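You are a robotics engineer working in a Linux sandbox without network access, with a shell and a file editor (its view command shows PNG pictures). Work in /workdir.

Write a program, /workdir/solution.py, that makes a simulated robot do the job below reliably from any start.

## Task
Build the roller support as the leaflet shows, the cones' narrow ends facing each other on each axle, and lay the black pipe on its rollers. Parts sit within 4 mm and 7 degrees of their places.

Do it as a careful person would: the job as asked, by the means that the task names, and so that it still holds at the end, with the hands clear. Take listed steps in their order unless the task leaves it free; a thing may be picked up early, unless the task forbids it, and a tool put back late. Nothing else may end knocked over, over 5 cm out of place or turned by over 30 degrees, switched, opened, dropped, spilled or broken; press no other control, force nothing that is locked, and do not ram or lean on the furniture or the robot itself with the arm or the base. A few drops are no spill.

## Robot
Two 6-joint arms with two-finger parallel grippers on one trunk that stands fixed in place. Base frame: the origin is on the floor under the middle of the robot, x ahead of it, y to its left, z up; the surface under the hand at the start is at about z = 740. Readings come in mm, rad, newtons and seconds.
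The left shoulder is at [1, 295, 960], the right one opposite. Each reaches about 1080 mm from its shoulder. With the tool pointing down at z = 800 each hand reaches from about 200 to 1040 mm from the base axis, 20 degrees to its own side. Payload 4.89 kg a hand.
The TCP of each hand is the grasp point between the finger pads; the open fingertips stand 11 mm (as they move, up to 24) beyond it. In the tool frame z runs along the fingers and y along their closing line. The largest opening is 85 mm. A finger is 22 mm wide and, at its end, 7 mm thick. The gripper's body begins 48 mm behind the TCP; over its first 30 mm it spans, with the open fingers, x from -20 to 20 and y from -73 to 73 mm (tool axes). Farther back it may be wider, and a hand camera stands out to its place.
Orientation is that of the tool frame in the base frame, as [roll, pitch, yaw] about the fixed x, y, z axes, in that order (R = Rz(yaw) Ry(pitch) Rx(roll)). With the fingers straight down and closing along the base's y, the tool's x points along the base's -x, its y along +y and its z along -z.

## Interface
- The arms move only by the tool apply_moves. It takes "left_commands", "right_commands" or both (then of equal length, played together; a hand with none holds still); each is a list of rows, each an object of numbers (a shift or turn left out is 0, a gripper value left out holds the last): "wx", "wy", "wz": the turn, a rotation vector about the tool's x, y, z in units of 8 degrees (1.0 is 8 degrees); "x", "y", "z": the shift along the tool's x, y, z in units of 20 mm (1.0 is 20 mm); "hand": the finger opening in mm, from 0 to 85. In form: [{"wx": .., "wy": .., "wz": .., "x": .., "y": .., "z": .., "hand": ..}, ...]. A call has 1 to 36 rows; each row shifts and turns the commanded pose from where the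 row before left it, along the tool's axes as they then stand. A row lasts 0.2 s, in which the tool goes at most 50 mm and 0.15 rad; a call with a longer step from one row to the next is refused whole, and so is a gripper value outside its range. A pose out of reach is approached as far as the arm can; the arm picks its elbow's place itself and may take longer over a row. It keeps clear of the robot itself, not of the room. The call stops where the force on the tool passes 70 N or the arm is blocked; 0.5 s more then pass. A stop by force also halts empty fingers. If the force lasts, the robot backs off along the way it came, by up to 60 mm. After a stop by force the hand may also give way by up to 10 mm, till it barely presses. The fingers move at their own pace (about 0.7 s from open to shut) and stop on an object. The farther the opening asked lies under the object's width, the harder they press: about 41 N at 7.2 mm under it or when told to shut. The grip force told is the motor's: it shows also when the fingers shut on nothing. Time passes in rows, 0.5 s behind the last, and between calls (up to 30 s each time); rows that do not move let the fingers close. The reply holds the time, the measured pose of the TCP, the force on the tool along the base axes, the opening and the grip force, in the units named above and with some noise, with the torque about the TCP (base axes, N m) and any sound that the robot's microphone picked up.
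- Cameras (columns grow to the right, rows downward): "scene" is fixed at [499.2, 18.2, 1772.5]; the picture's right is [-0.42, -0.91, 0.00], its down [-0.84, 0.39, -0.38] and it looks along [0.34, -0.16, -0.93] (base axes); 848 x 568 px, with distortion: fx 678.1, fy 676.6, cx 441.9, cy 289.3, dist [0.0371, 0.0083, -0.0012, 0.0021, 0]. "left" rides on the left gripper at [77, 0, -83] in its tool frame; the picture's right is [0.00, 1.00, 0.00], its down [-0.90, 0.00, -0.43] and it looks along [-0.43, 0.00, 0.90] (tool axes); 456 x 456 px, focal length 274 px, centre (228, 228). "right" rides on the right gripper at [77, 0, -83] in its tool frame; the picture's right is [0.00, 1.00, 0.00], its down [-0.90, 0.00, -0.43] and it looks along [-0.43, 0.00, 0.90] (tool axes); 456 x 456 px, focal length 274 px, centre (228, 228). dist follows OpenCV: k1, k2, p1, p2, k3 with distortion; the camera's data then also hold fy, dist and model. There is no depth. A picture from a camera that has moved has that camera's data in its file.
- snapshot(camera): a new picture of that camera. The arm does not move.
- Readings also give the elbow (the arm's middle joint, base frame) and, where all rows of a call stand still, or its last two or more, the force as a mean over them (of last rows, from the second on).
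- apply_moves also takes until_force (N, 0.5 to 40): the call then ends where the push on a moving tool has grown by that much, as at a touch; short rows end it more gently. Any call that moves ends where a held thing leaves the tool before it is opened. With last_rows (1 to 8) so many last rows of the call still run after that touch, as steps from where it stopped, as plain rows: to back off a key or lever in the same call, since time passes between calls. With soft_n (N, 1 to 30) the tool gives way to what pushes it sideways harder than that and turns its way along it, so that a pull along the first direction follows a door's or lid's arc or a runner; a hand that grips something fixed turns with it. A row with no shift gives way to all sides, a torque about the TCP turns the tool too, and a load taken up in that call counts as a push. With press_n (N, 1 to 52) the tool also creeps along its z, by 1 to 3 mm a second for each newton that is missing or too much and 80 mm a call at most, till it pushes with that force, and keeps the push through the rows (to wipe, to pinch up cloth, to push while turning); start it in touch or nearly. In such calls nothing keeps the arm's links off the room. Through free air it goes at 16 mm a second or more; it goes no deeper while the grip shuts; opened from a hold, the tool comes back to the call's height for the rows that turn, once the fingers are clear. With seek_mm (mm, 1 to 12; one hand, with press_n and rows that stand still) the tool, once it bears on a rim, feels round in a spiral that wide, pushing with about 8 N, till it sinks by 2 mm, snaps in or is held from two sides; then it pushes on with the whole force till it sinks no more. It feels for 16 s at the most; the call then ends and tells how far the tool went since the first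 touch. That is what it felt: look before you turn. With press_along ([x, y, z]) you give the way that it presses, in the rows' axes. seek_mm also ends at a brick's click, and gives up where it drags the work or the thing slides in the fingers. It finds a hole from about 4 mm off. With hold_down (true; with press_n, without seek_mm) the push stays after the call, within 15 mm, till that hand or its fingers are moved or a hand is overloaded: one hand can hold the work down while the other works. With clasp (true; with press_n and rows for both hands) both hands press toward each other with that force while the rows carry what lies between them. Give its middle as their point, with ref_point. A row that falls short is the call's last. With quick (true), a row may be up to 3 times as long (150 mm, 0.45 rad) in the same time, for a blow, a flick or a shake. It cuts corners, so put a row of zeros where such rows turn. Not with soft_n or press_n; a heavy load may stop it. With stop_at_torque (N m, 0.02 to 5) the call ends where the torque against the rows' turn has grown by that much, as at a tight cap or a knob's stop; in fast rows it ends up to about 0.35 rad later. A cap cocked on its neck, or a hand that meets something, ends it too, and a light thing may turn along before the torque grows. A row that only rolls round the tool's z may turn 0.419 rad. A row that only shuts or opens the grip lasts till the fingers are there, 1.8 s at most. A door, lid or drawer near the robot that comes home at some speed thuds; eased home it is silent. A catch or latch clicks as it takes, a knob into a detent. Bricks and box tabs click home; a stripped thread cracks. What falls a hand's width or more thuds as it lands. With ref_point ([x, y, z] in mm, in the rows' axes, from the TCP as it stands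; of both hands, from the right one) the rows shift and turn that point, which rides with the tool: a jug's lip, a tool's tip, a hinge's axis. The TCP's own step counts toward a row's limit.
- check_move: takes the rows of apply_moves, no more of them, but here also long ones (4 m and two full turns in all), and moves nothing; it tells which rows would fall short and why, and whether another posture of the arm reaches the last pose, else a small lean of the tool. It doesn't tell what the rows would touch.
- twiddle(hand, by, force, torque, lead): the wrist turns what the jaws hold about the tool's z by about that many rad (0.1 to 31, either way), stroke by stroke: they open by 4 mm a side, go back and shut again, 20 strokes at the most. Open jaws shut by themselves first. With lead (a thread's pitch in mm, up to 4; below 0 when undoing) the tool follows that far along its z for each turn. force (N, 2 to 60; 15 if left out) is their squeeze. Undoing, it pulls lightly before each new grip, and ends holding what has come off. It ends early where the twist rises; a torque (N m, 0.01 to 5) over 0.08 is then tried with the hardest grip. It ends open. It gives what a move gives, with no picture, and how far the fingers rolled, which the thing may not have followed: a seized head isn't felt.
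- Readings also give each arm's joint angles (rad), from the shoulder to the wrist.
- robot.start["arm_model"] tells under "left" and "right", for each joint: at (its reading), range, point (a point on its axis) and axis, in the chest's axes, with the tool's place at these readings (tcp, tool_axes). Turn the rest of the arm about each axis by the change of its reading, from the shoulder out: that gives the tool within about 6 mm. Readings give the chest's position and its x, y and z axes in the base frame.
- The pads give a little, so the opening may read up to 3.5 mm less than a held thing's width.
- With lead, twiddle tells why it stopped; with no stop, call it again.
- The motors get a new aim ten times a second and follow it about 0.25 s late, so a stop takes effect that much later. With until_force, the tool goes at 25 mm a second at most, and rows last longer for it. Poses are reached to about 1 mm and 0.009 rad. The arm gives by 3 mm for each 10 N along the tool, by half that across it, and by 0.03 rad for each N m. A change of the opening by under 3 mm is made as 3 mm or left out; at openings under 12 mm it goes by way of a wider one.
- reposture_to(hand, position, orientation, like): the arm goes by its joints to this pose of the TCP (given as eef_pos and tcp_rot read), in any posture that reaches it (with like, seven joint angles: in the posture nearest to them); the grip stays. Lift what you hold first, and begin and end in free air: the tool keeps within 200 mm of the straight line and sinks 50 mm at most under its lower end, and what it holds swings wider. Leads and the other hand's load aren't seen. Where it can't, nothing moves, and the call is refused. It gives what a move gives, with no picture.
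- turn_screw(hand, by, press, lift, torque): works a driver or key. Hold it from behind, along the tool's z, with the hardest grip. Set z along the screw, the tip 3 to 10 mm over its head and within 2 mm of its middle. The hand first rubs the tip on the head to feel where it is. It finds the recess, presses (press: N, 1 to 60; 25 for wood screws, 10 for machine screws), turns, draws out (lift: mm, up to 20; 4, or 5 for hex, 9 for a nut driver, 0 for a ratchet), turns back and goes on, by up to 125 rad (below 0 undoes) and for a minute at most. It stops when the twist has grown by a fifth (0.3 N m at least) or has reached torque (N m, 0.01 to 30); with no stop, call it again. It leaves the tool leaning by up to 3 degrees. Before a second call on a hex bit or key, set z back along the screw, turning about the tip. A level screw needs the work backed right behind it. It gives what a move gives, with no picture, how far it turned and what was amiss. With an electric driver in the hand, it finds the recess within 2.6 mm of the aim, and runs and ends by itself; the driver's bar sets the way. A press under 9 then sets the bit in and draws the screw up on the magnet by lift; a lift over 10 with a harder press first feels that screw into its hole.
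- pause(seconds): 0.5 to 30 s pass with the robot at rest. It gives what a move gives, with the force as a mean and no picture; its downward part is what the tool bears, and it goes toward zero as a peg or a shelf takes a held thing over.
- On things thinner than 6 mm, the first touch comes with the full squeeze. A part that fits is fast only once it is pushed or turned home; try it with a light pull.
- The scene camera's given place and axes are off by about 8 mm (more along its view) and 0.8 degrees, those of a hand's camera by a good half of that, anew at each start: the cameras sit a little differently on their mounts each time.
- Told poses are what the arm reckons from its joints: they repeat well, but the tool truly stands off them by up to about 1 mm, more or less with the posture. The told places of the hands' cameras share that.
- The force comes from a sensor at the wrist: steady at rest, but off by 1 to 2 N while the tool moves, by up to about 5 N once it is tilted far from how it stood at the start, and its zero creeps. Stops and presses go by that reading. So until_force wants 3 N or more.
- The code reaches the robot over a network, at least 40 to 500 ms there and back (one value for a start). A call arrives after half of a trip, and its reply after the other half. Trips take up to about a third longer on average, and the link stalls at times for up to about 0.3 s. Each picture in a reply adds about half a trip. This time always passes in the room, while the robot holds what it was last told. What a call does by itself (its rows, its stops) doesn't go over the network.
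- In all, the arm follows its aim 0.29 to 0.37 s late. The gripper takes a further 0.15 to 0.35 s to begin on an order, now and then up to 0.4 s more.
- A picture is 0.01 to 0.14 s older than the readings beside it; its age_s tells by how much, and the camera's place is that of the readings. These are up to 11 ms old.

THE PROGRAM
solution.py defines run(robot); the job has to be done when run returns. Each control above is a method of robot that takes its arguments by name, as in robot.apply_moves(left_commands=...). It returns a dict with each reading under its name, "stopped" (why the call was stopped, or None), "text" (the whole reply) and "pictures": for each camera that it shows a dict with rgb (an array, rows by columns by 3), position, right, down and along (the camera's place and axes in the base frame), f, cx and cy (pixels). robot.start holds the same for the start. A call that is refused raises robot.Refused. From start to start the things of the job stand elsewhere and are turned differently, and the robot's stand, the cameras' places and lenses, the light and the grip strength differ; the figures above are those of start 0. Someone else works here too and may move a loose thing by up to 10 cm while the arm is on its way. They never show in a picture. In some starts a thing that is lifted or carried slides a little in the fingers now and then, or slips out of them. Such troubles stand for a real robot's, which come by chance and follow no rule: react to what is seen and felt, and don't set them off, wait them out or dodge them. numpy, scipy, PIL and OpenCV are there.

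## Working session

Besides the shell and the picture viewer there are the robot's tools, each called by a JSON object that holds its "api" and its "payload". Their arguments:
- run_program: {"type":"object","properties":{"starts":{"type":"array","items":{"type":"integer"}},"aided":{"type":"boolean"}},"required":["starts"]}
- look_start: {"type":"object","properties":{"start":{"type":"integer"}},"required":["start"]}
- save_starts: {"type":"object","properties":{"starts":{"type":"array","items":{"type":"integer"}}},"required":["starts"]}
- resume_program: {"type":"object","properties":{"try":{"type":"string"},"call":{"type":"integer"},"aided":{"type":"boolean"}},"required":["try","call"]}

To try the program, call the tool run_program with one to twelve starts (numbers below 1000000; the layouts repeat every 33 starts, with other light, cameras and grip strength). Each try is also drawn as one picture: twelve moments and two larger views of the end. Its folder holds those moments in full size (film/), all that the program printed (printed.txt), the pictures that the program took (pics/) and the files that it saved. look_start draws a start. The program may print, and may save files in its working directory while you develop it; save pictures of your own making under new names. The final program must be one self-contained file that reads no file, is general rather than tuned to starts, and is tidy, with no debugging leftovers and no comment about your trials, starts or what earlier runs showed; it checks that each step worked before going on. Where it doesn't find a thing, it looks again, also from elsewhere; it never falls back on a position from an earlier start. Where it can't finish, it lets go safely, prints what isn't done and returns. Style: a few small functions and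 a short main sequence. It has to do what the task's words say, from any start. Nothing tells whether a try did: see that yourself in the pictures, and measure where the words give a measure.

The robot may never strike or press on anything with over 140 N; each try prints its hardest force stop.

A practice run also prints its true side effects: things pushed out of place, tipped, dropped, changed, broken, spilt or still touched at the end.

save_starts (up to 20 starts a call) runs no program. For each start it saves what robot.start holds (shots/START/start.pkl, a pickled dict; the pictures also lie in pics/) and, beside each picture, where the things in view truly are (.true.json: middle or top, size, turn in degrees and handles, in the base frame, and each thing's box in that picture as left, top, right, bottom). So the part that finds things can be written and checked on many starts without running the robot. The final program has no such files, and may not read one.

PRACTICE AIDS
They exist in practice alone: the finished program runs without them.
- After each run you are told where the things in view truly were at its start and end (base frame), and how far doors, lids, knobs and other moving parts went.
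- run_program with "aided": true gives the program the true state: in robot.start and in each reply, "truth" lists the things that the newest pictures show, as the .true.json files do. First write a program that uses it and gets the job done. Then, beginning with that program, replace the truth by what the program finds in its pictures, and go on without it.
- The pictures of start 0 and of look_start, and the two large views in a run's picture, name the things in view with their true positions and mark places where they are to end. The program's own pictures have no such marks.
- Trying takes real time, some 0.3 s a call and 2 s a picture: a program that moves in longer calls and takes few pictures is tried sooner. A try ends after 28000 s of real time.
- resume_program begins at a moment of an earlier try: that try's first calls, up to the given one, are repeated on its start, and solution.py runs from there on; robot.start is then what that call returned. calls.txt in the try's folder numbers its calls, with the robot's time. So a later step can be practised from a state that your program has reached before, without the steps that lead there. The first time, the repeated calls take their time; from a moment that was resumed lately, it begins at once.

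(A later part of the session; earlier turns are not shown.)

```bash
cd /workdir; cat w/e3.py; cat w/dims.py; cat w/mont.py
```

```text
def run(robot):
    b=Bot(robot)
    def T(name):
        return [t for t in robot.snapshot(camera='scene')['truth'] if t['name']==name]
    b.go('left',((400,250,1000),DOWN))
    t=T('roller chair')[0]; print(t)
    yaw=t['yaw']+90; ex=turn(Z,yaw)@X; w=np.array(t['centre'])+78*ex; w[2]=801
    R=tool(yaw-90)
    b.go('right',(w+70*Z,R),grip=30,still=2); b.snap('right','ch0')
    b.go('right',(w,R),still=1); b.go('right',(None,None),grip=0,still=2)
    b.go('right',(w+90*Z,R),step=20,still=3); b.snap('right','ch1'); b.snap('scene','ch1s')
    w=np.array([784,-70,801.]); R=tool(-90)
    b.go('right',(w+90*Z,R),still=3); b.snap('right','ch2')
    b.go('right',(w+15*Z,R),step=20); b.go('right',(w-5*Z,R),until_force=10)
    b.go('right',(None,None),grip=30,still=2); b.go('right',(w+90*Z,R))
    t=T('roller chair')[0]; print(t)
    yaw=t['yaw']+90; ex=turn(Z,yaw)@X; ey=np.cross(Z,ex); O=np.array(t['centre'])+74*ex; O[2]=795
    def part(h,name,c,L,D,pitch,roll,side,s_end,flip=False,depth=12,dx=0):
        R=tool(0,pitch,roll); g=np.array(c,float)+dx*X-depth*R[:,2]; loc=R.T@(np.array(c)-g)
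        b.go(h,((g[0]-60,g[1]*.5,900),R),(g-50*R[:,2],R),grip=D+6,still=1); b.snap(h,name+'a')
        b.go(h,(g,R),step=20,still=1); b.go(h,(None,None),grip=0,still=1); b.snap(h,name+'b')
        b.go(h,(g-(L+8)*X,R),step=10); b.go(h,(g-(L+8)*X+70*Z,R))
        A=O+side*50*ey
        Q=tool(yaw+(180 if flip else 0),pitch); at=lambda s:A-s*ex-Q@loc
        if flip: b.go(h,(at(121)+70*Z,tool(90)))
        b.go(h,(at(100)+60*Z,Q),still=1); b.snap(h,name+'c')
        b.go(h,(at(126+L/2)+30*Z,Q),(at(126+L/2),Q),still=2); b.snap(h,name+'d')
        b.go(h,(at(s_end+5),Q),until_force=8); b.go(h,(at(s_end-2),Q),until_force=3.5,step=2)
        b.go(h,(None,None),grip=D+8,still=1); p,_=b.pose(h); b.go(h,(p-60*Q[:,2],Q)); b.snap(h,name+'e')
        if flip: b.go(h,(None,tool(90)),(None,DOWN))
    def park(h): b.go(h,((600,-100 if h=='right' else 50,930),DOWN),((400,-400 if h=='right' else 250,1000),DOWN))
    part('right','s1',(887.5,-323,794),18,24,0,0,-1,9,dx=-4); park('right')
    part('left','s2',(887.5,43,794),18,24,10,0,1,9,dx=-6)
    part('left','c1',(881,105,794),30,50,10,8,-1,33,dx=6)
    part('left','c2',(881,185,794),30,50,10,20,1,33,dx=6); park('left')
    part('right','c3',(881,-385,794),30,50,0,0,1,63,True,dx=8)
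    part('right','c4',(881,-465,794),30,50,0,-12,-1,63,True,dx=8)
    part('right','s3',(887.5,-527,794),18,24,0,-25,-1,87,dx=-4,depth=16); park('right')
    part('left','s4',(887.5,247,794),18,24,10,30,1,87,dx=-4,depth=17); park('left')
    t=T('front cheek')[0]; print(t)
    ky=t['yaw']+90; kx=turn(Z,ky)@X; k=np.array(t['centre'])+14*kx; k[2]=797
    R=tool(ky-90 if np.cos(np.radians(ky-90-30))>0 else ky+90); sgn=np.sign(R[:,1]@kx)
    b.go('right',((650,-50,930),R),(k+60*Z,R),grip=30,still=1); b.snap('right','k0')
    t=T('front cheek')[0]; print(t); k=np.array(t['centre'])+14*kx; k[2]=797
    b.go('right',(k+60*Z,R),(k,R),step=20,still=1); b.go('right',(None,None),grip=0,still=2); b.snap('right','k1')
    b.go('right',(k+90*Z,R),step=20)
    t=T('roller chair')[0]; print(t)
    yaw=t['yaw']+90; ex=turn(Z,yaw)@X; ey=np.cross(Z,ex); O=np.array(t['centre'])+74*ex; O[2]=795
    Q=tool(yaw-90*sgn); at=lambda s:O-s*ex+(797+8.5-795)*Z
    b.go('right',(at(135)+80*Z,DOWN),(at(135)+80*Z,Q),(at(135)+30*Z,Q),still=1); b.snap('right','k2')
    b.go('right',(at(131),Q),step=10,still=2); b.snap('right','k3')
    b.go('right',(at(103),Q),until_force=8); b.go('right',(at(97),Q),until_force=3.5,step=2)
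    b.go('right',(None,None),grip=20,still=2); p,_=b.pose('right'); b.go('right',(p+90*Z,Q)); b.snap('right','k4')
    b.go('right',(None,DOWN))
    for i,(c,side) in enumerate([((690,250,791),-1),((750,250,791),1)]):
        R=tool(45,18); g=np.array(c)-14*R[:,2]; loc=R.T@(np.array(c)-41*Z-g)
        b.go('right',(g+60*Z,R),grip=26,still=1); b.snap('right',f'p{i}a')
        b.go('right',(g,R),step=20,still=1); b.go('right',(None,None),grip=0,still=1)
        b.go('right',(g+40*Z,R),(g+90*Z,R),step=15)
        t=T('roller chair')[0]; print(t)
        yaw=t['yaw']+90; ex=turn(Z,yaw)@X; ey=np.cross(Z,ex); O=np.array(t['centre'])+74*ex; O[2]=795
        Q=tool(yaw,18); H=O-109*ex+side*50*ey; at=lambda z:H+z*Z-Q@loc
        b.go('right',(at(50),Q),(at(14),Q),still=1); b.snap('right',f'p{i}b')
        b.go('right',(at(-20),Q),until_force=5,step=3); b.snap('right',f'p{i}c')
        b.go('right',(None,None),grip=26,still=2); p,_=b.pose('right'); b.go('right',(p+90*Z,Q)); b.snap('right',f'p{i}d')
    g=np.array([716,-410,778.]); R=tool(90)
    b.go('right',(g+110*Z,R),grip=70,still=1); b.snap('right','pi0')
    b.go('right',(g,R),step=20); b.go('right',(None,None),grip=0,still=2)
    b.go('right',(g+130*Z,R),step=20,still=3); b.snap('right','pi1')
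    Q=tool(90+yaw); e=O-48*ex
    b.go('right',(e+110*Z,Q),(e+65*Z,Q),still=2); b.snap('right','pi2')
    b.go('right',(e+40*Z,Q),until_force=5,step=3)
    b.go('right',(None,None),grip=62,still=2); b.go('right',(e+150*Z,Q)); b.snap('right','pi3')
    park('right'); print([(t['name'],t['centre'],t['yaw'],t['tilt']) for t in robot.snapshot(camera='scene')['truth']])
from u import *
from scipy.spatial.transform import Rotation as Rot
from scipy.ndimage import map_coordinates
from scipy.optimize import least_squares
from mont import mont
import itertools
def load(run,n): return pickle.load(open(f'/workdir/runs/{run}/v_{n}.pkl','rb'))
def box(x,y,z): return np.array(list(itertools.product(x,y,z)),float)
def lathe(prof,n=48,ph=0):
    a=np.arange(n)*2*np.pi/n+ph
    return np.vstack([np.c_[np.full(n,s),r*np.cos(a),r*np.sin(a)] for s,r in prof])
def pj(c,P,cal):
    Q=((P-c['position'])@Rc(c)-cal[3:6])@Rot.from_rotvec(np.radians(cal[:3])).as_matrix()
    return Q[:,:2]/Q[:,2:]*c['f']*(1+(cal[6] if len(cal)>6 else 0)/100)+[c['cx']-.5,c['cy']-.5]
def calcam(c,cal):
    c=dict(c);R=Rc(c);c['position']=np.array(c['position'])+R@cal[3:6];R=R@Rot.from_rotvec(np.radians(cal[:3])).as_matrix()
    c['right'],c['down'],c['along']=R.T;c['cx']-=.5;c['cy']-=.5;return c
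def samples(c,pieces,cal):
    lab=np.zeros((456*2,456*2),np.uint8);H=[]
    for k,(l,V) in enumerate(pieces):
        uv=pj(c,V,cal);h=cv2.convexHull(uv.astype(np.float32),returnPoints=False)[:,0];H.append((uv,h))
        cv2.fillConvexPoly(lab,np.round((uv[h]*2+.5)*16).astype(np.int32),l,shift=4)
    S=[]
    for k,(uv,h) in enumerate(H):
        hh=np.r_[h,h[0]];L=np.r_[0,np.cumsum(np.linalg.norm(np.diff(uv[hh],axis=0),axis=1))]
        for s in np.arange(.3,L[-1],2.):
            e=np.searchsorted(L,s)-1;t=(s-L[e])/(L[e+1]-L[e]);i,j=hh[e],hh[e+1]
            p=uv[i]*(1-t)+uv[j]*t;d=(uv[j]-uv[i])/(L[e+1]-L[e]);n=np.array([d[1],-d[0]])
            if p.min()<6 or p.max()>449: continue
            g=lambda q:lab[int(q[1]*2+1),int(q[0]*2+1)]
            l=pieces[k][0]
            if g(p-1.5*n)==l and g(p+1.5*n)!=l and g(p+3*n)==g(p+1.5*n): S.append((k,i,j,t,*p,*n))
    return np.array(S)
def measure(c,S,chan,rng):
    im=c['rgb'].astype(np.float32);s=np.arange(-rng-1,rng+1.01,.25)
    pts=S[:,None,4:6]+s[None,:,None]*S[:,None,6:8]
    prof=np.stack([map_coordinates(im[...,k],[pts[...,1],pts[...,0]],order=1,mode='nearest') for k in range(3)],-1)
    from scipy.ndimage import gaussian_filter1d
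    g=gaussian_filter1d(prof,3,axis=1,order=1)*4
    g=np.linalg.norm(g,axis=-1) if chan is None else np.abs(g@chan)
    g=g[:,3:-3];s=s[3:-3]
    k=np.clip(g[:,1:-1].argmax(1)+1,1,len(s)-2);r=np.arange(len(S));a,b,d=g[r,k-1],g[r,k],g[r,k+1]
    o=s[k]+.25*np.clip(.5*(a-d)/np.minimum(a-2*b+d,-1e-6),-1,1)
    lum=prof.max(-1); ok=(b>8)&(b>=a)&(b>=d)&(lum[:,0]>45)&(lum[:,-1]>45)
    return S[:,4:6]+o[:,None]*S[:,6:8],ok
def fit(views,model,p0,free,cal,fitcal,chan,rngs=(10,6,3,2,2),scale=2,crop=None):
    p=dict(p0);cal=np.array(cal,float)
    for rng in rngs:
        D=[]
        for c in views:
            S=samples(c,model(p),cal);q,ok=measure(c,S,chan,rng);D.append((c,S[ok],q[ok]))
        def res(x):
            pp=dict(p);pp.update(zip(free,x));cc=x[len(free):] if fitcal else cal;M=model(pp);out=[]
            st=np.r_[0,np.cumsum([len(v) for _,v in M])];V=np.vstack([v for _,v in M])
            for c,S,q in D:
                uv=pj(c,V,cc);k=st[S[:,0].astype(int)];t=S[:,3:4]
                u=uv[k+S[:,1].astype(int)]*(1-t)+uv[k+S[:,2].astype(int)]*t
                out.append(((u-q)*S[:,6:8]).sum(1))
            out.append((x[:len(free)]-[p0[f] for f in free])*.05)
            if fitcal: out.append(cc*np.array([1,1,1,.1,.1,.1,1])[:len(cc)]*.5)
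            return np.concatenate(out)
        x=np.r_[[p[f] for f in free],cal if fitcal else []]
        r=least_squares(res,x,loss='cauchy',f_scale=rng*.15);p.update(zip(free,r.x))
        if fitcal: cal=r.x[len(free):]
    print({f:round(float(p[f]),2) for f in free},'cal',cal,'med',np.median(np.abs(r.fun)).round(3),len(r.fun))
    ims=[]
    for c,S,q in D:
        im=cv2.resize(c['rgb'][...,::-1].copy(),None,fx=scale,fy=scale,interpolation=cv2.INTER_CUBIC)
        for s in samples(c,model(p),cal): cv2.circle(im,tuple(np.round((s[4:6]+.5)*scale-.5).astype(int).tolist()),0,(0,255,0),-1)
        ims.append(im)
    return p,cal,ims
def place(V,x,y,z,yaw): return V@Rot.from_euler('z',yaw,degrees=True).as_matrix().T+[x,y,z]
def chair(p):
    P=[(1,box((p['back']-170,p['back']),(-90,90),(0,p['hb']))),(1,box((0,p['tw']),(-p['ww'],p['ww']),(p['hb'],p['hw'])))]
    for s in (-1,1):
        P.append((2,lathe([(0,p['ra']),(-p['la']+p['ch'],p['ra']),(-p['la'],p['rt'])])+[0,s*p['sp'],p['ha']]))
        d=lathe([(0,p['rh'])])[:,[1,2,0]];d[:,2]=np.sqrt(p['ra']**2-d[:,1]**2)
        P.append((3,d+[-p['lh'],s*p['sp'],p['ha']]))
    return [(l,place(V,p['x'],p['y'],p['z'],p['yaw'])) for l,V in P]
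if __name__=='__main__':
    V=[load('005_start0',n)['pic'] for n in ['c2','c3','c4','c5','c6']]
    p0=dict(x=796+74*.927,y=-180+74*.375,z=740,yaw=22,back=11,hb=8,tw=8,ww=75,hw=69,ra=7,la=122,ch=3,rt=4,sp=50,ha=54,rh=3.2,lh=109)
    p,cal,_=fit(V,chair,p0,['x','y','yaw'],np.zeros(6),1,np.array([1,-1,0.]))
    p,cal,ims=fit(V,chair,p,[k for k in p0],cal,1,np.array([1,-1,0.]),(4,3,2,2))
    print('centre',place(np.array([[p['back']-85,0,0]]),p['x'],p['y'],p['z'],p['yaw']))
    fit(V,chair,p,[k for k in p0],np.r_[cal,0],1,np.array([1,-1,0.]),(2,2))
    mont([ims[0][200:750,200:750],ims[1][200:750,200:750],ims[4][200:750,300:850]],3)
import sys,cv2,numpy as np
def mont(fs,cols,scale=1,out='/workdir/w/m0.png',crop=None):
    ims=[]
    for f in fs:
        im=cv2.imread(f) if isinstance(f,str) else f
        if crop: im=im[crop[1]:crop[3],crop[0]:crop[2]]
        im=cv2.resize(im,None,fx=scale,fy=scale,interpolation=cv2.INTER_CUBIC if scale>1 else cv2.INTER_AREA)
        if isinstance(f,str): cv2.putText(im,f.split('/')[-1][:-4],(4,16),0,.5,(0,255,255),1)
        ims.append(im)
    H=max(i.shape[0] for i in ims);W=max(i.shape[1] for i in ims)
    ims=[cv2.copyMakeBorder(i,0,H-i.shape[0],0,W-i.shape[1],0) for i in ims]
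    while len(ims)%cols: ims.append(ims[0]*0)
    cv2.imwrite(out,np.vstack([np.hstack(ims[i:i+cols]) for i in range(0,len(ims),cols)]))
if __name__=='__main__': mont(sys.argv[3:],int(sys.argv[1]),float(sys.argv[2]))
```

View /workdir/start0/pics/000_scene.png

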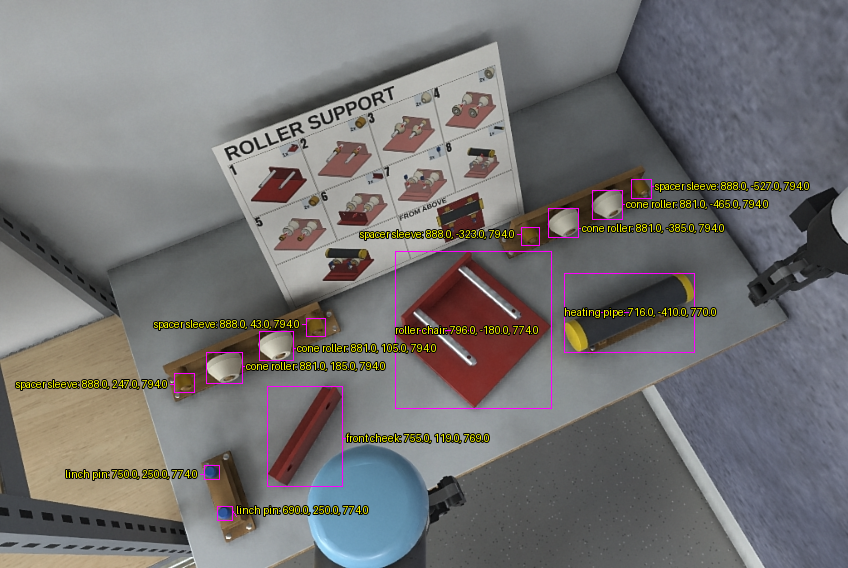

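```bash
cd /workdir; python3 w/mont.py 3 0.7 shots/{1,2,3,4,5,6,7,8,9}/pics/000_scene.png; cat shots/0/pics/000_scene.true.json | head -c 3000; ls runs/007_start0; cat w/g.py
```

```text
{"time_s": 0.0, "things": [{"name": "roller chair", "centre": [796.0, -180.0, 774.0], "size": [180.0, 170.0, 69.0], "yaw": -68.0, "tilt": 0, "foot_top_z": [740.0, 809.0], "box": [395, 251, 551, 408]}, {"name": "spacer sleeve", "centre": [888.0, 247.0, 794.0], "size": [24.0, 24.0, 18.0], "yaw": -90.0, "tilt": 90, "foot_top_z": [782.0, 806.0], "box": [174, 373, 194, 392]}, {"name": "cone roller", "centre": [881.0, 185.0, 794.0], "size": [50.0, 50.0, 30.0], "yaw": -90.0, "tilt": 90, "foot_top_z": [769.0, 819.0], "box": [206, 352, 242, 383]}, {"name": "cone roller", "centre": [881.0, 105.0, 794.0], "size": [50.0, 50.0, 30.0], "yaw": -90.0, "tilt": 90, "foot_top_z": [769.0, 819.0], "box": [259, 331, 293, 360]}, {"name": "spacer sleeve", "centre": [888.0, 43.0, 794.0], "size": [24.0, 24.0, 18.0], "yaw": -90.0, "tilt": 90, "foot_top_z": [782.0, 806.0], "box": [306, 318, 325, 336]}, {"name": "linch pin", "centre": [690.0, 250.0, 774.0], "size": [16.0, 16.0, 49.0], "yaw": -90.0, "tilt": 180, "foot_top_z": [750.0, 799.0], "box": [217, 506, 232, 520]}, {"name": "spacer sleeve", "centre": [888.0, -323.0, 794.0], "size": [24.0, 24.0, 18.0], "yaw": -90.0, "tilt": 90, "foot_top_z": [782.0, 806.0], "box": [521, 227, 539, 245]}, {"name": "cone roller", "centre": [881.0, -385.0, 794.0], "size": [50.0, 50.0, 30.0], "yaw": -90.0, "tilt": 90, "foot_top_z": [769.0, 819.0], "box": [548, 208, 578, 237]}, {"name": "cone roller", "centre": [881.0, -465.0, 794.0], "size": [50.0, 50.0, 30.0], "yaw": -90.0, "tilt": 90, "foot_top_z": [769.0, 819.0], "box": [592, 190, 622, 219]}, {"name": "spacer sleeve", "centre": [888.0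, -527.0, 794.0], "size": [24.0, 24.0, 18.0], "yaw": -90.0, "tilt": 90, "foot_top_z": [782.0, 806.0], "box": [631, 179, 651, 198]}, {"name": "linch pin", "centre": [750.0, 250.0, 774.0], "size": [16.0, 16.0, 49.0], "yaw": -90.0, "tilt": 180, "foot_top_z": [750.0, 799.0], "box": [204, 465, 219, 479]}, {"name": "front cheek", "centre": [755.0, 119.0, 769.0], "size": [150.0, 34.0, 59.0], "yaw": 126.0, "tilt": 0, "foot_top_z": [740.0, 799.0], "box": [267, 386, 342, 486]}, {"name": "heating pipe", "centre": [716.0, -410.0, 770.0], "size": [48.0, 48.0, 200.0], "yaw": -180.0, "tilt": 90, "foot_top_z": [744.0, 795.0], "box": [564, 273, 694, 352]}]}calls.txt
film
film.png
pics
printed.txt
solution.py
v_c1a.pkl
v_c1a.png
v_c1b.pkl
v_c1b.png
v_c1c.pkl
v_c1c.png
v_c1d.pkl
v_c1d.png
v_c1e.pkl
v_c1e.png
v_c2a.pkl
v_c2a.png
v_c2b.pkl
v_c2b.png
v_c2c.pkl
v_c2c.png
v_c2d.pkl
v_c2d.png
v_c2e.pkl
v_c2e.png
v_c3a.pkl
v_c3a.png
v_c3b.pkl
v_c3b.png
v_c3c.pkl
v_c3c.png
v_c3d.pkl
v_c3d.png
v_c3e.pkl
v_c3e.png
v_c4a.pkl
v_c4a.png
v_c4b.pkl
v_c4b.png
v_c4c.pkl
v_c4c.png
v_c4d.pkl
v_c4d.png
v_c4e.pkl
v_c4e.png
v_ch0.pkl
v_ch0.png
v_ch1.pkl
v_ch1.png
v_ch1s.pkl
v_ch1s.png
v_ch2.pkl
v_ch2.png
v_k0.pkl
v_k0.png
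v_k1.pkl
v_k1.png
v_k2.pkl
v_k2.png
v_k3.pkl
v_k3.png
v_k4.pkl
v_k4.png
v_p0a.pkl
v_p0a.png
v_p0b.pkl
v_p0b.png
v_p0c.pkl
v_p0c.png
v_p0d.pkl
v_p0d.png
v_p1a.pkl
v_p1a.png
v_p1b.pkl
v_p1b.png
v_p1c.pkl
v_p1c.png
v_p1d.pkl
v_p1d.png
v_pi0.pkl
v_pi0.png
v_pi1.pkl
v_pi1.png
v_pi2.pkl
v_pi2.png
v_pi3.pkl
v_pi3.png
v_s1a.pkl
v_s1a.png
v_s1b.pkl
v_s1b.png
v_s1c.pkl
v_s1c.png
v_s1d.pkl
v_s1d.png
v_s1e.pkl
v_s1e.png
v_s2a.pkl
v_s2a.png
v_s2b.pkl
v_s2b.png
v_s2c.pkl
v_s2c.png
v_s2d.pkl
v_s2d.png
v_s2e.pkl
v_s2e.png
v_s3a.pkl
v_s3a.png
v_s3b.pkl
v_s3b.png
v_s3c.pkl
v_s3c.png
v_s3d.pkl
v_s3d.png
v_s3e.pkl
v_s3e.png
v_s4a.pkl
v_s4a.png
v_s4b.pkl
v_s4b.png
v_s4c.pkl
v_s4c.png
v_s4d.pkl
v_s4d.png
v_s4e.pkl
v_s4e.png
from base import *
def gpts(w):
    P=[]
    for b in np.arange(-24,80,2.):
        L=np.interp(b,[-24,-18,-17,14,19,70,80],[w/2+7,w/2+7,w/2+12,w/2+12,w/2+30,68,66]);hx=np.interp(b,[8,10,35,37],[11,15,15,20])
        for x in np.linspace(-hx,hx,7):
            for y in np.linspace(w/2,L,6): P+= [(x,y,-b),(x,-y,-b)]
    return np.array(P)
def pegclear(p,R,w):
    P=gpts(w)@R.T+p
    d=np.hypot(P[:,1]-185,P[:,2]-795)
    peg=np.hypot(np.maximum(d-6.5,0),np.maximum(865-P[:,0],0)).min()
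    col=np.hypot(np.maximum(d-9.5,0),np.maximum(897-P[:,0],0)).min()
    board=np.hypot(np.maximum(P[:,2]-806,0),np.maximum(909-P[:,0],0)).min()
    return min(peg,col,board)
if __name__=='__main__':
  for off in [(0,0,0),(0,-100,0),(50,-50,0),(0,50,0)]:
    print('off',off,'shelf/peg/slack')
    for pitch in (0,15,30,45,55,60,65,70):
        s=f'{pitch:3d} '
        for roll in (0,10,20,25,30,35,40,50):
            R=tool(0,pitch,roll);p=np.array([884,247,794.])-R[:,2]*15
            c=clearance('left',p+off,R,off)
            s+=f" r{roll}:{c['shelf']:4.0f}/{pegclear(p,R,33):2.0f}/{c['slack']:3d}"
        print(s)
```

View /workdir/w/m0.png

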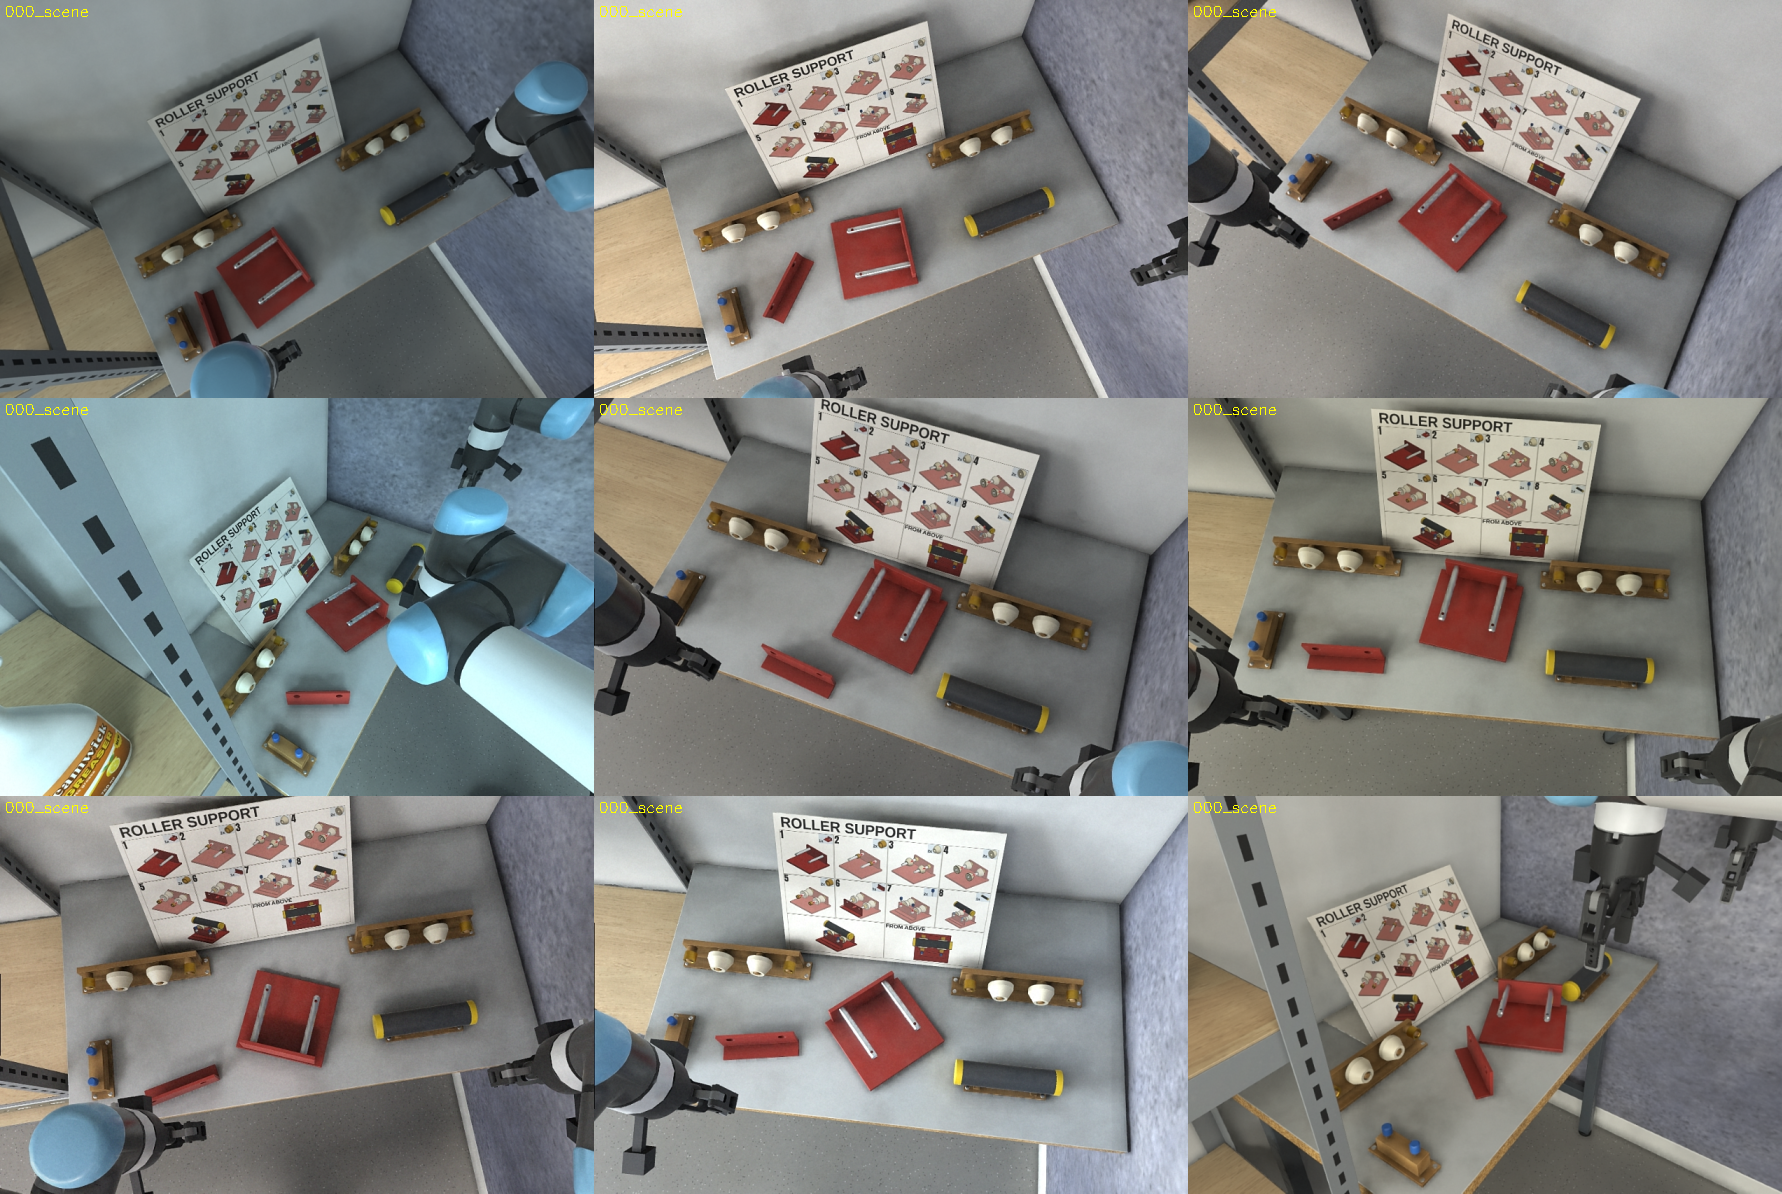

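```bash
cd /workdir/runs/007_start0; python3 /workdir/w/mont.py 4 1 v_s1a.png v_s1b.png v_s1c.png v_s1d.png v_c1a.png v_c1b.png v_c1c.png v_c1d.png v_c3c.png v_c3d.png v_s4c.png v_s4e.png; cp /workdir/w/m0.png /workdir/w/m1.png;  python3 /workdir/w/mont.py 4 1 v_k0.png v_k1.png v_k2.png v_k4.png v_p0a.png v_p0b.png v_p0c.png v_p1d.png v_pi0.png v_pi1.png v_pi2.png v_pi3.png
```

```text
(no output)
```

View /workdir/w/m1.png

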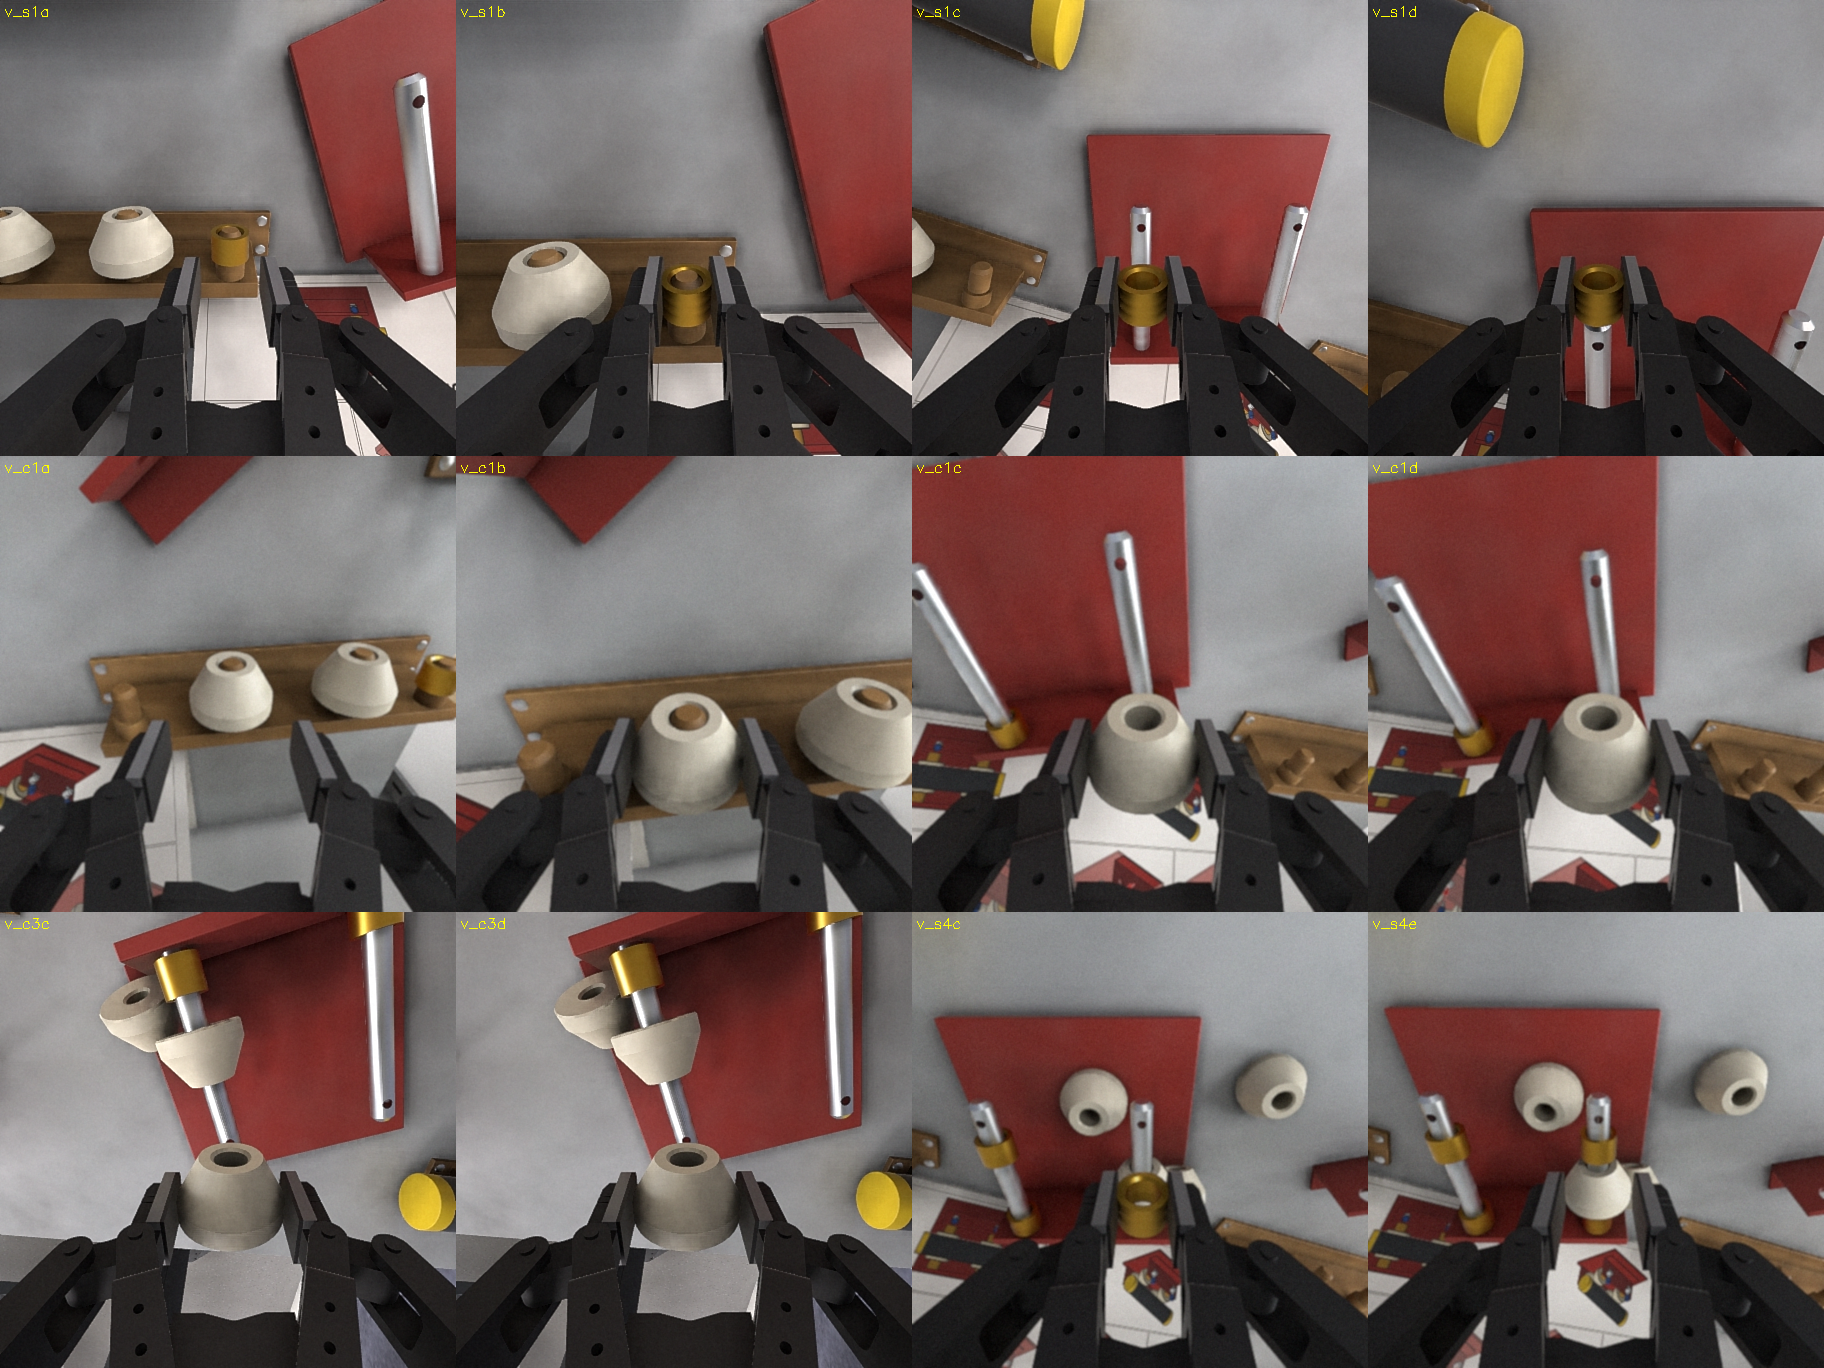

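View /workdir/w/m0.png

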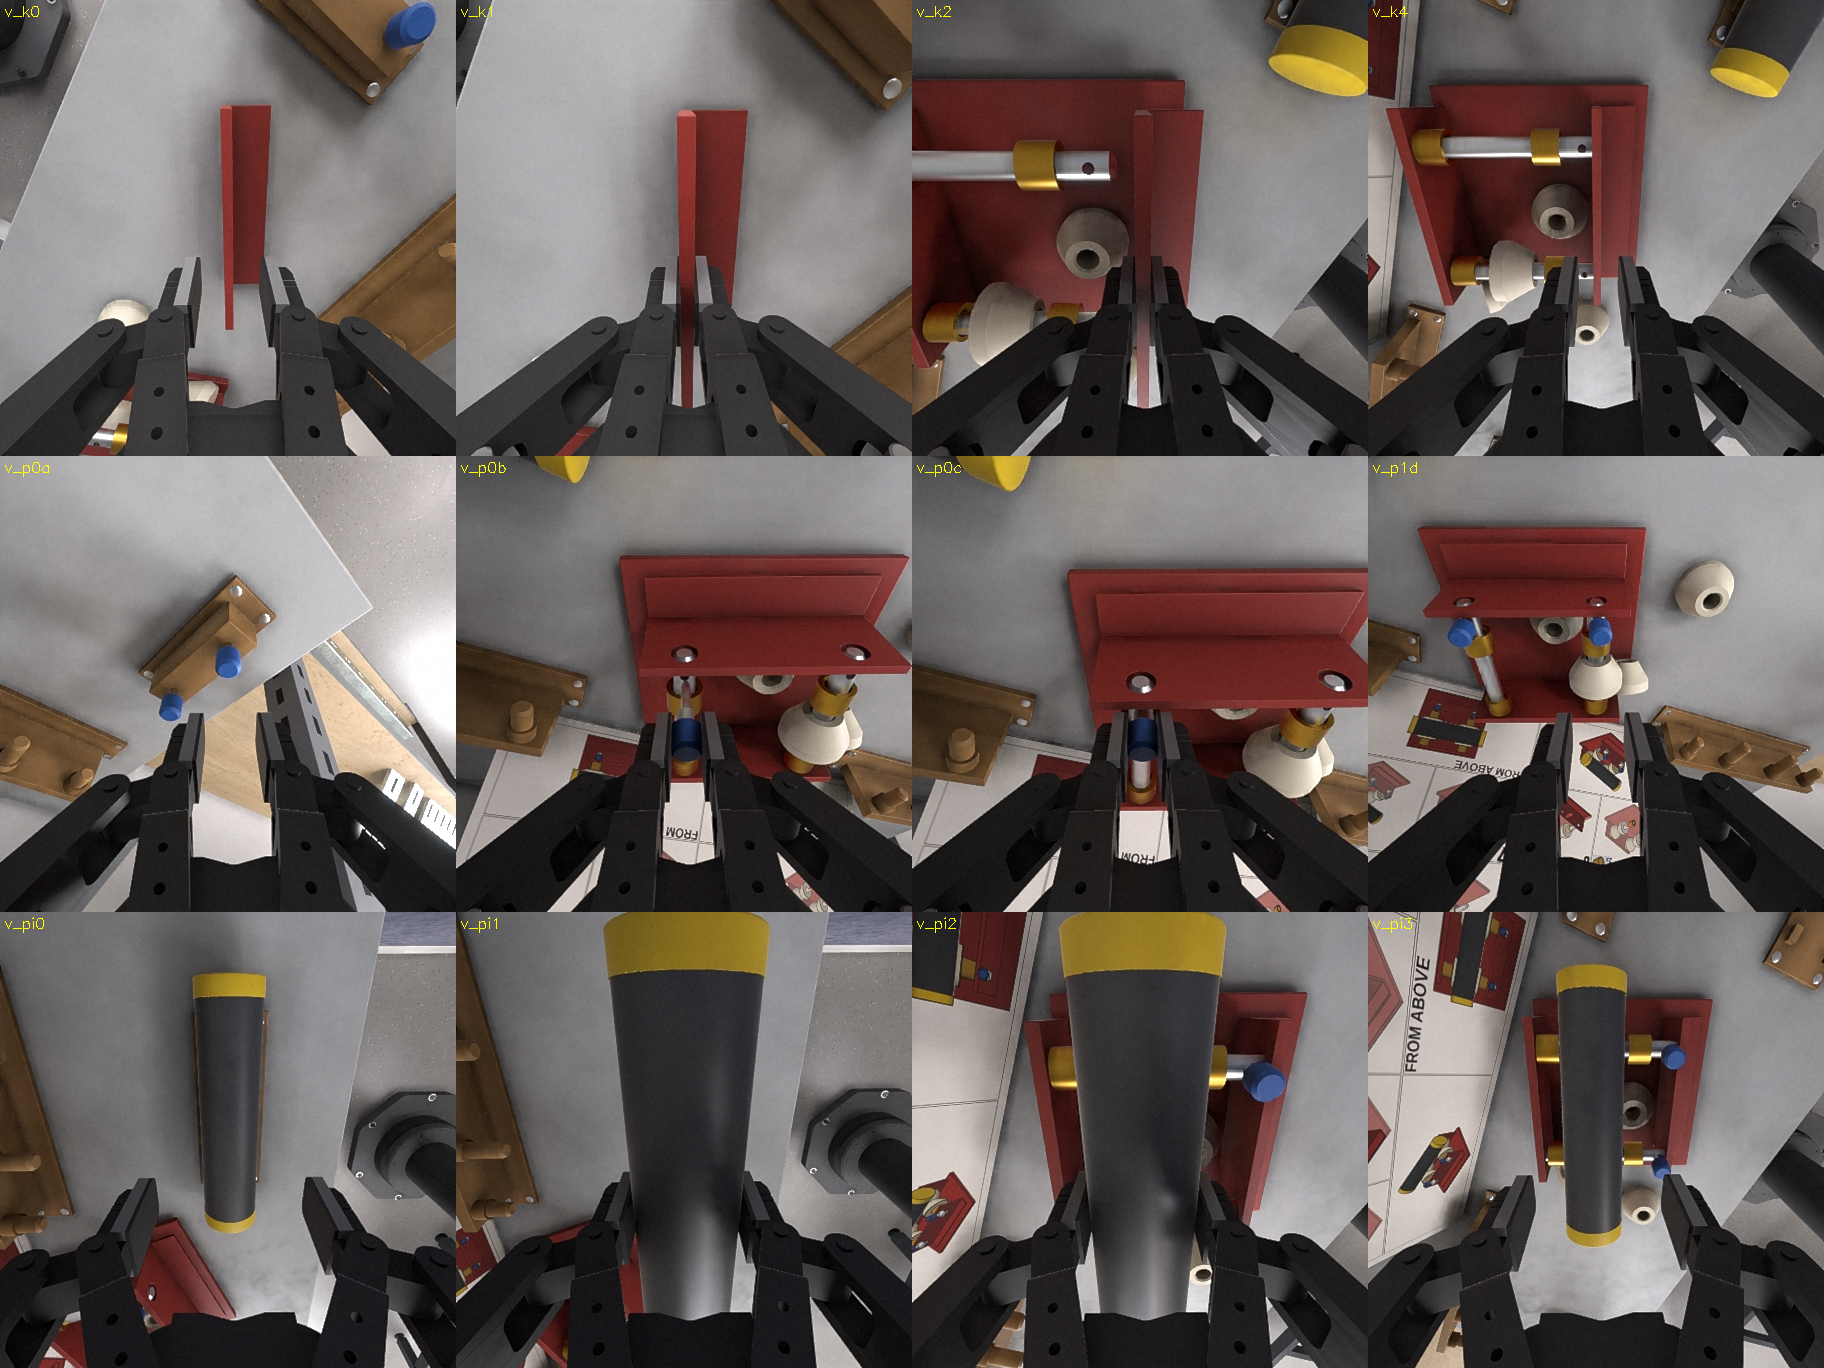

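```bash
cd /workdir/runs; ls 005_start0/*.png 006_start0/*.png 008*/*.png | tr '\n' ' '; python3 /workdir/w/mont.py 4 1 005_start0/v_{r2,r3,r4,n1,p1,k3}.png 006_start0/v_{r1,r2,n1,n2,k1,k2}.png; cat /workdir/w/d2.py
```

```text
005_start0/film.png 005_start0/v_c2.png 005_start0/v_c3.png 005_start0/v_c4.png 005_start0/v_c5.png 005_start0/v_c6.png 005_start0/v_k3.png 005_start0/v_l1.png 005_start0/v_l2.png 005_start0/v_l3.png 005_start0/v_n1.png 005_start0/v_p1.png 005_start0/v_r2.png 005_start0/v_r3.png 005_start0/v_r4.png 006_start0/film.png 006_start0/v_arm.png 006_start0/v_g24.png 006_start0/v_g36.png 006_start0/v_g5.png 006_start0/v_g60.png 006_start0/v_g85.png 006_start0/v_gside.png 006_start0/v_k1.png 006_start0/v_k2.png 006_start0/v_k3.png 006_start0/v_n1.png 006_start0/v_n2.png 006_start0/v_post.png 006_start0/v_r1.png 006_start0/v_r2.png 008_start0/film.png 008_start0/v_x.png from dims import *
cal=np.array([0.53,0.17,0.3,-1.53,2.49,-9.18])
R='006_start0'
def rect(c,o,e1,e2,W,H,s=3,grid=10):
    a,b=np.meshgrid(np.arange(W[0],W[1],1/s),np.arange(H[0],H[1],1/s))
    P=np.array(o)+a[...,None]*np.array(e1)+b[...,None]*np.array(e2)
    uv=proj(c,P).reshape(*a.shape,2).astype(np.float32)
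    im=cv2.remap(c['rgb'][...,::-1].copy(),uv[...,0],uv[...,1],cv2.INTER_CUBIC);o=im.copy()
    for x in range(W[0],W[1],grid):
        cv2.line(o,(int((x-W[0])*s),0),(int((x-W[0])*s),9999),(0,255,255) if x%50==0 else (0,200,0),1)
    for y in range(H[0],H[1],grid):
        cv2.line(o,(0,int((y-H[0])*s)),(9999,int((y-H[0])*s)),(0,255,255) if y%50==0 else (0,200,0),1)
    im=cv2.addWeighted(im,.7,o,.3,0)
    for x in range(W[0],W[1],grid*2): cv2.putText(im,str(x),(int((x-W[0])*s),10),0,.35,(0,0,255),1)
    for y in range(H[0],H[1],grid*2): cv2.putText(im,str(y),(0,int((y-H[0])*s)),0,.35,(0,0,255),1)
    return im
if __name__=='__main__':
    ims=[]
    for n in ['g60','g36','gside']:
        d=load(R,n);ims.append(rect(d['pic'],d['right_eef_pos'],(1,0,0),(0,0,1),(-120,80) if n=='gside' else (-80,80),(-40,150)))
    mont(ims,3)
    C=lambda n,r=R:calcam(load(r,n)['pic'],cal)
    def az(obs):
        A=[];b=[]
        for c,uv in obs:
            d=ray(c,uv)[0];n=np.array([-d[1],d[0]]);n/=np.linalg.norm(n);A.append(n);b.append(n@np.array(c['position'])[:2])
        return np.linalg.lstsq(np.array(A),np.array(b),rcond=None)[0]
    for n,us,v in [('post',(1568-1368,1597-1368,1614-1368),800-456),('n1',(1591-1368,1631-1368,1648-1368),1280-912),('n2',(281,330,345),1750-1368)]:
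        c=C(n);print(n,c['position'],[np.degrees(np.arctan2(*ray(c,(u,v))[0][1::-1])).round(1) for u in us],[ (c['position']+ray(c,(u,v))[0]*(340-c['position'][1])/ray(c,(u,v))[0][1]).round() for u in us])
    print('table corner',onz(C('n1'),[(1720-1368,1116-912)],740),onz(C('n2'),[(357,1553-1368)],740))
    def rackm(p):
        P=[]
        for y in (p['y1'],p['y1']-80):
            P.append((1,lathe([(0,p['R']),(-p['band'],p['R']),(-p['L'],p['r'])])+[p['x'],y,p['z']]))
        return P
    V=[load(R,n)['pic'] for n in ['r1','r2']]+[load('005_start0',n)['pic'] for n in ['r2','r3','r4']]
    p0=dict(x=896,y1=-385,z=794,R=25,band=10,L=30,r=14)
    p,_,i1=fit(V,rackm,p0,list(p0),cal,0,np.array([0,0,1.]),(5,3,2,2))
    def sl(p): return [(1,lathe([(0,p['R']),(-p['L'],p['R'])])+[p['x'],p['y'],p['z']])]
    p0=dict(x=897,y=-323,z=794,R=12,L=18)
    p,_,i2=fit(V,sl,p0,list(p0),cal,0,np.array([1,0,-1.]),(4,3,2,2))
    def ck(p):
        P=[(1,box((-p['f'],0),(-p['w'],p['w']),(0,p['hf']))),(1,box((-p['t'],0),(-p['w'],p['w']),(0,p['h'])))]
        return [(l,place(V,p['x'],p['y'],740,p['yaw'])) for l,V in P]
    p0=dict(x=733-17*np.cos(np.radians(34)),y=25-17*np.sin(np.radians(34)),yaw=214,f=34,w=75,hf=5,t=6,h=59)
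    p,_,i3=fit([load(R,n)['pic'] for n in ['k1','k2','k3']],ck,p0,list(p0),cal,0,np.array([1,-1,0.]),(8,4,3,2,2))
    ex=Rot.from_euler('z',p['yaw'],degrees=True).as_matrix()
    ims=[rect(C('k2'),(p['x'],p['y'],740),ex[:,1],(0,0,1),(-80,-20),(0,70),6),
     rect(C('n1'),(690,250,740),(-.94,.34,0),(0,0,1),(-20,20),(0,70),6),
     rect(C('r1'),(866,-385,794),(0,1,0),(0,0,1),(-30,30),(-30,40),6),
     rect(C('r1'),(879,-323,794),(0,1,0),(0,0,1),(-30,30),(-30,40),6),
     rect(C('r1'),(909,-323,794),(0,1,0),(0,0,1),(-30,30),(-30,40),6),
     rect(C('r2'),(900,-350,794),(1,0,0),(0,-1,0),(-40,30),(-50,20),6)]
    mont(ims,3,out='m1.png')
```

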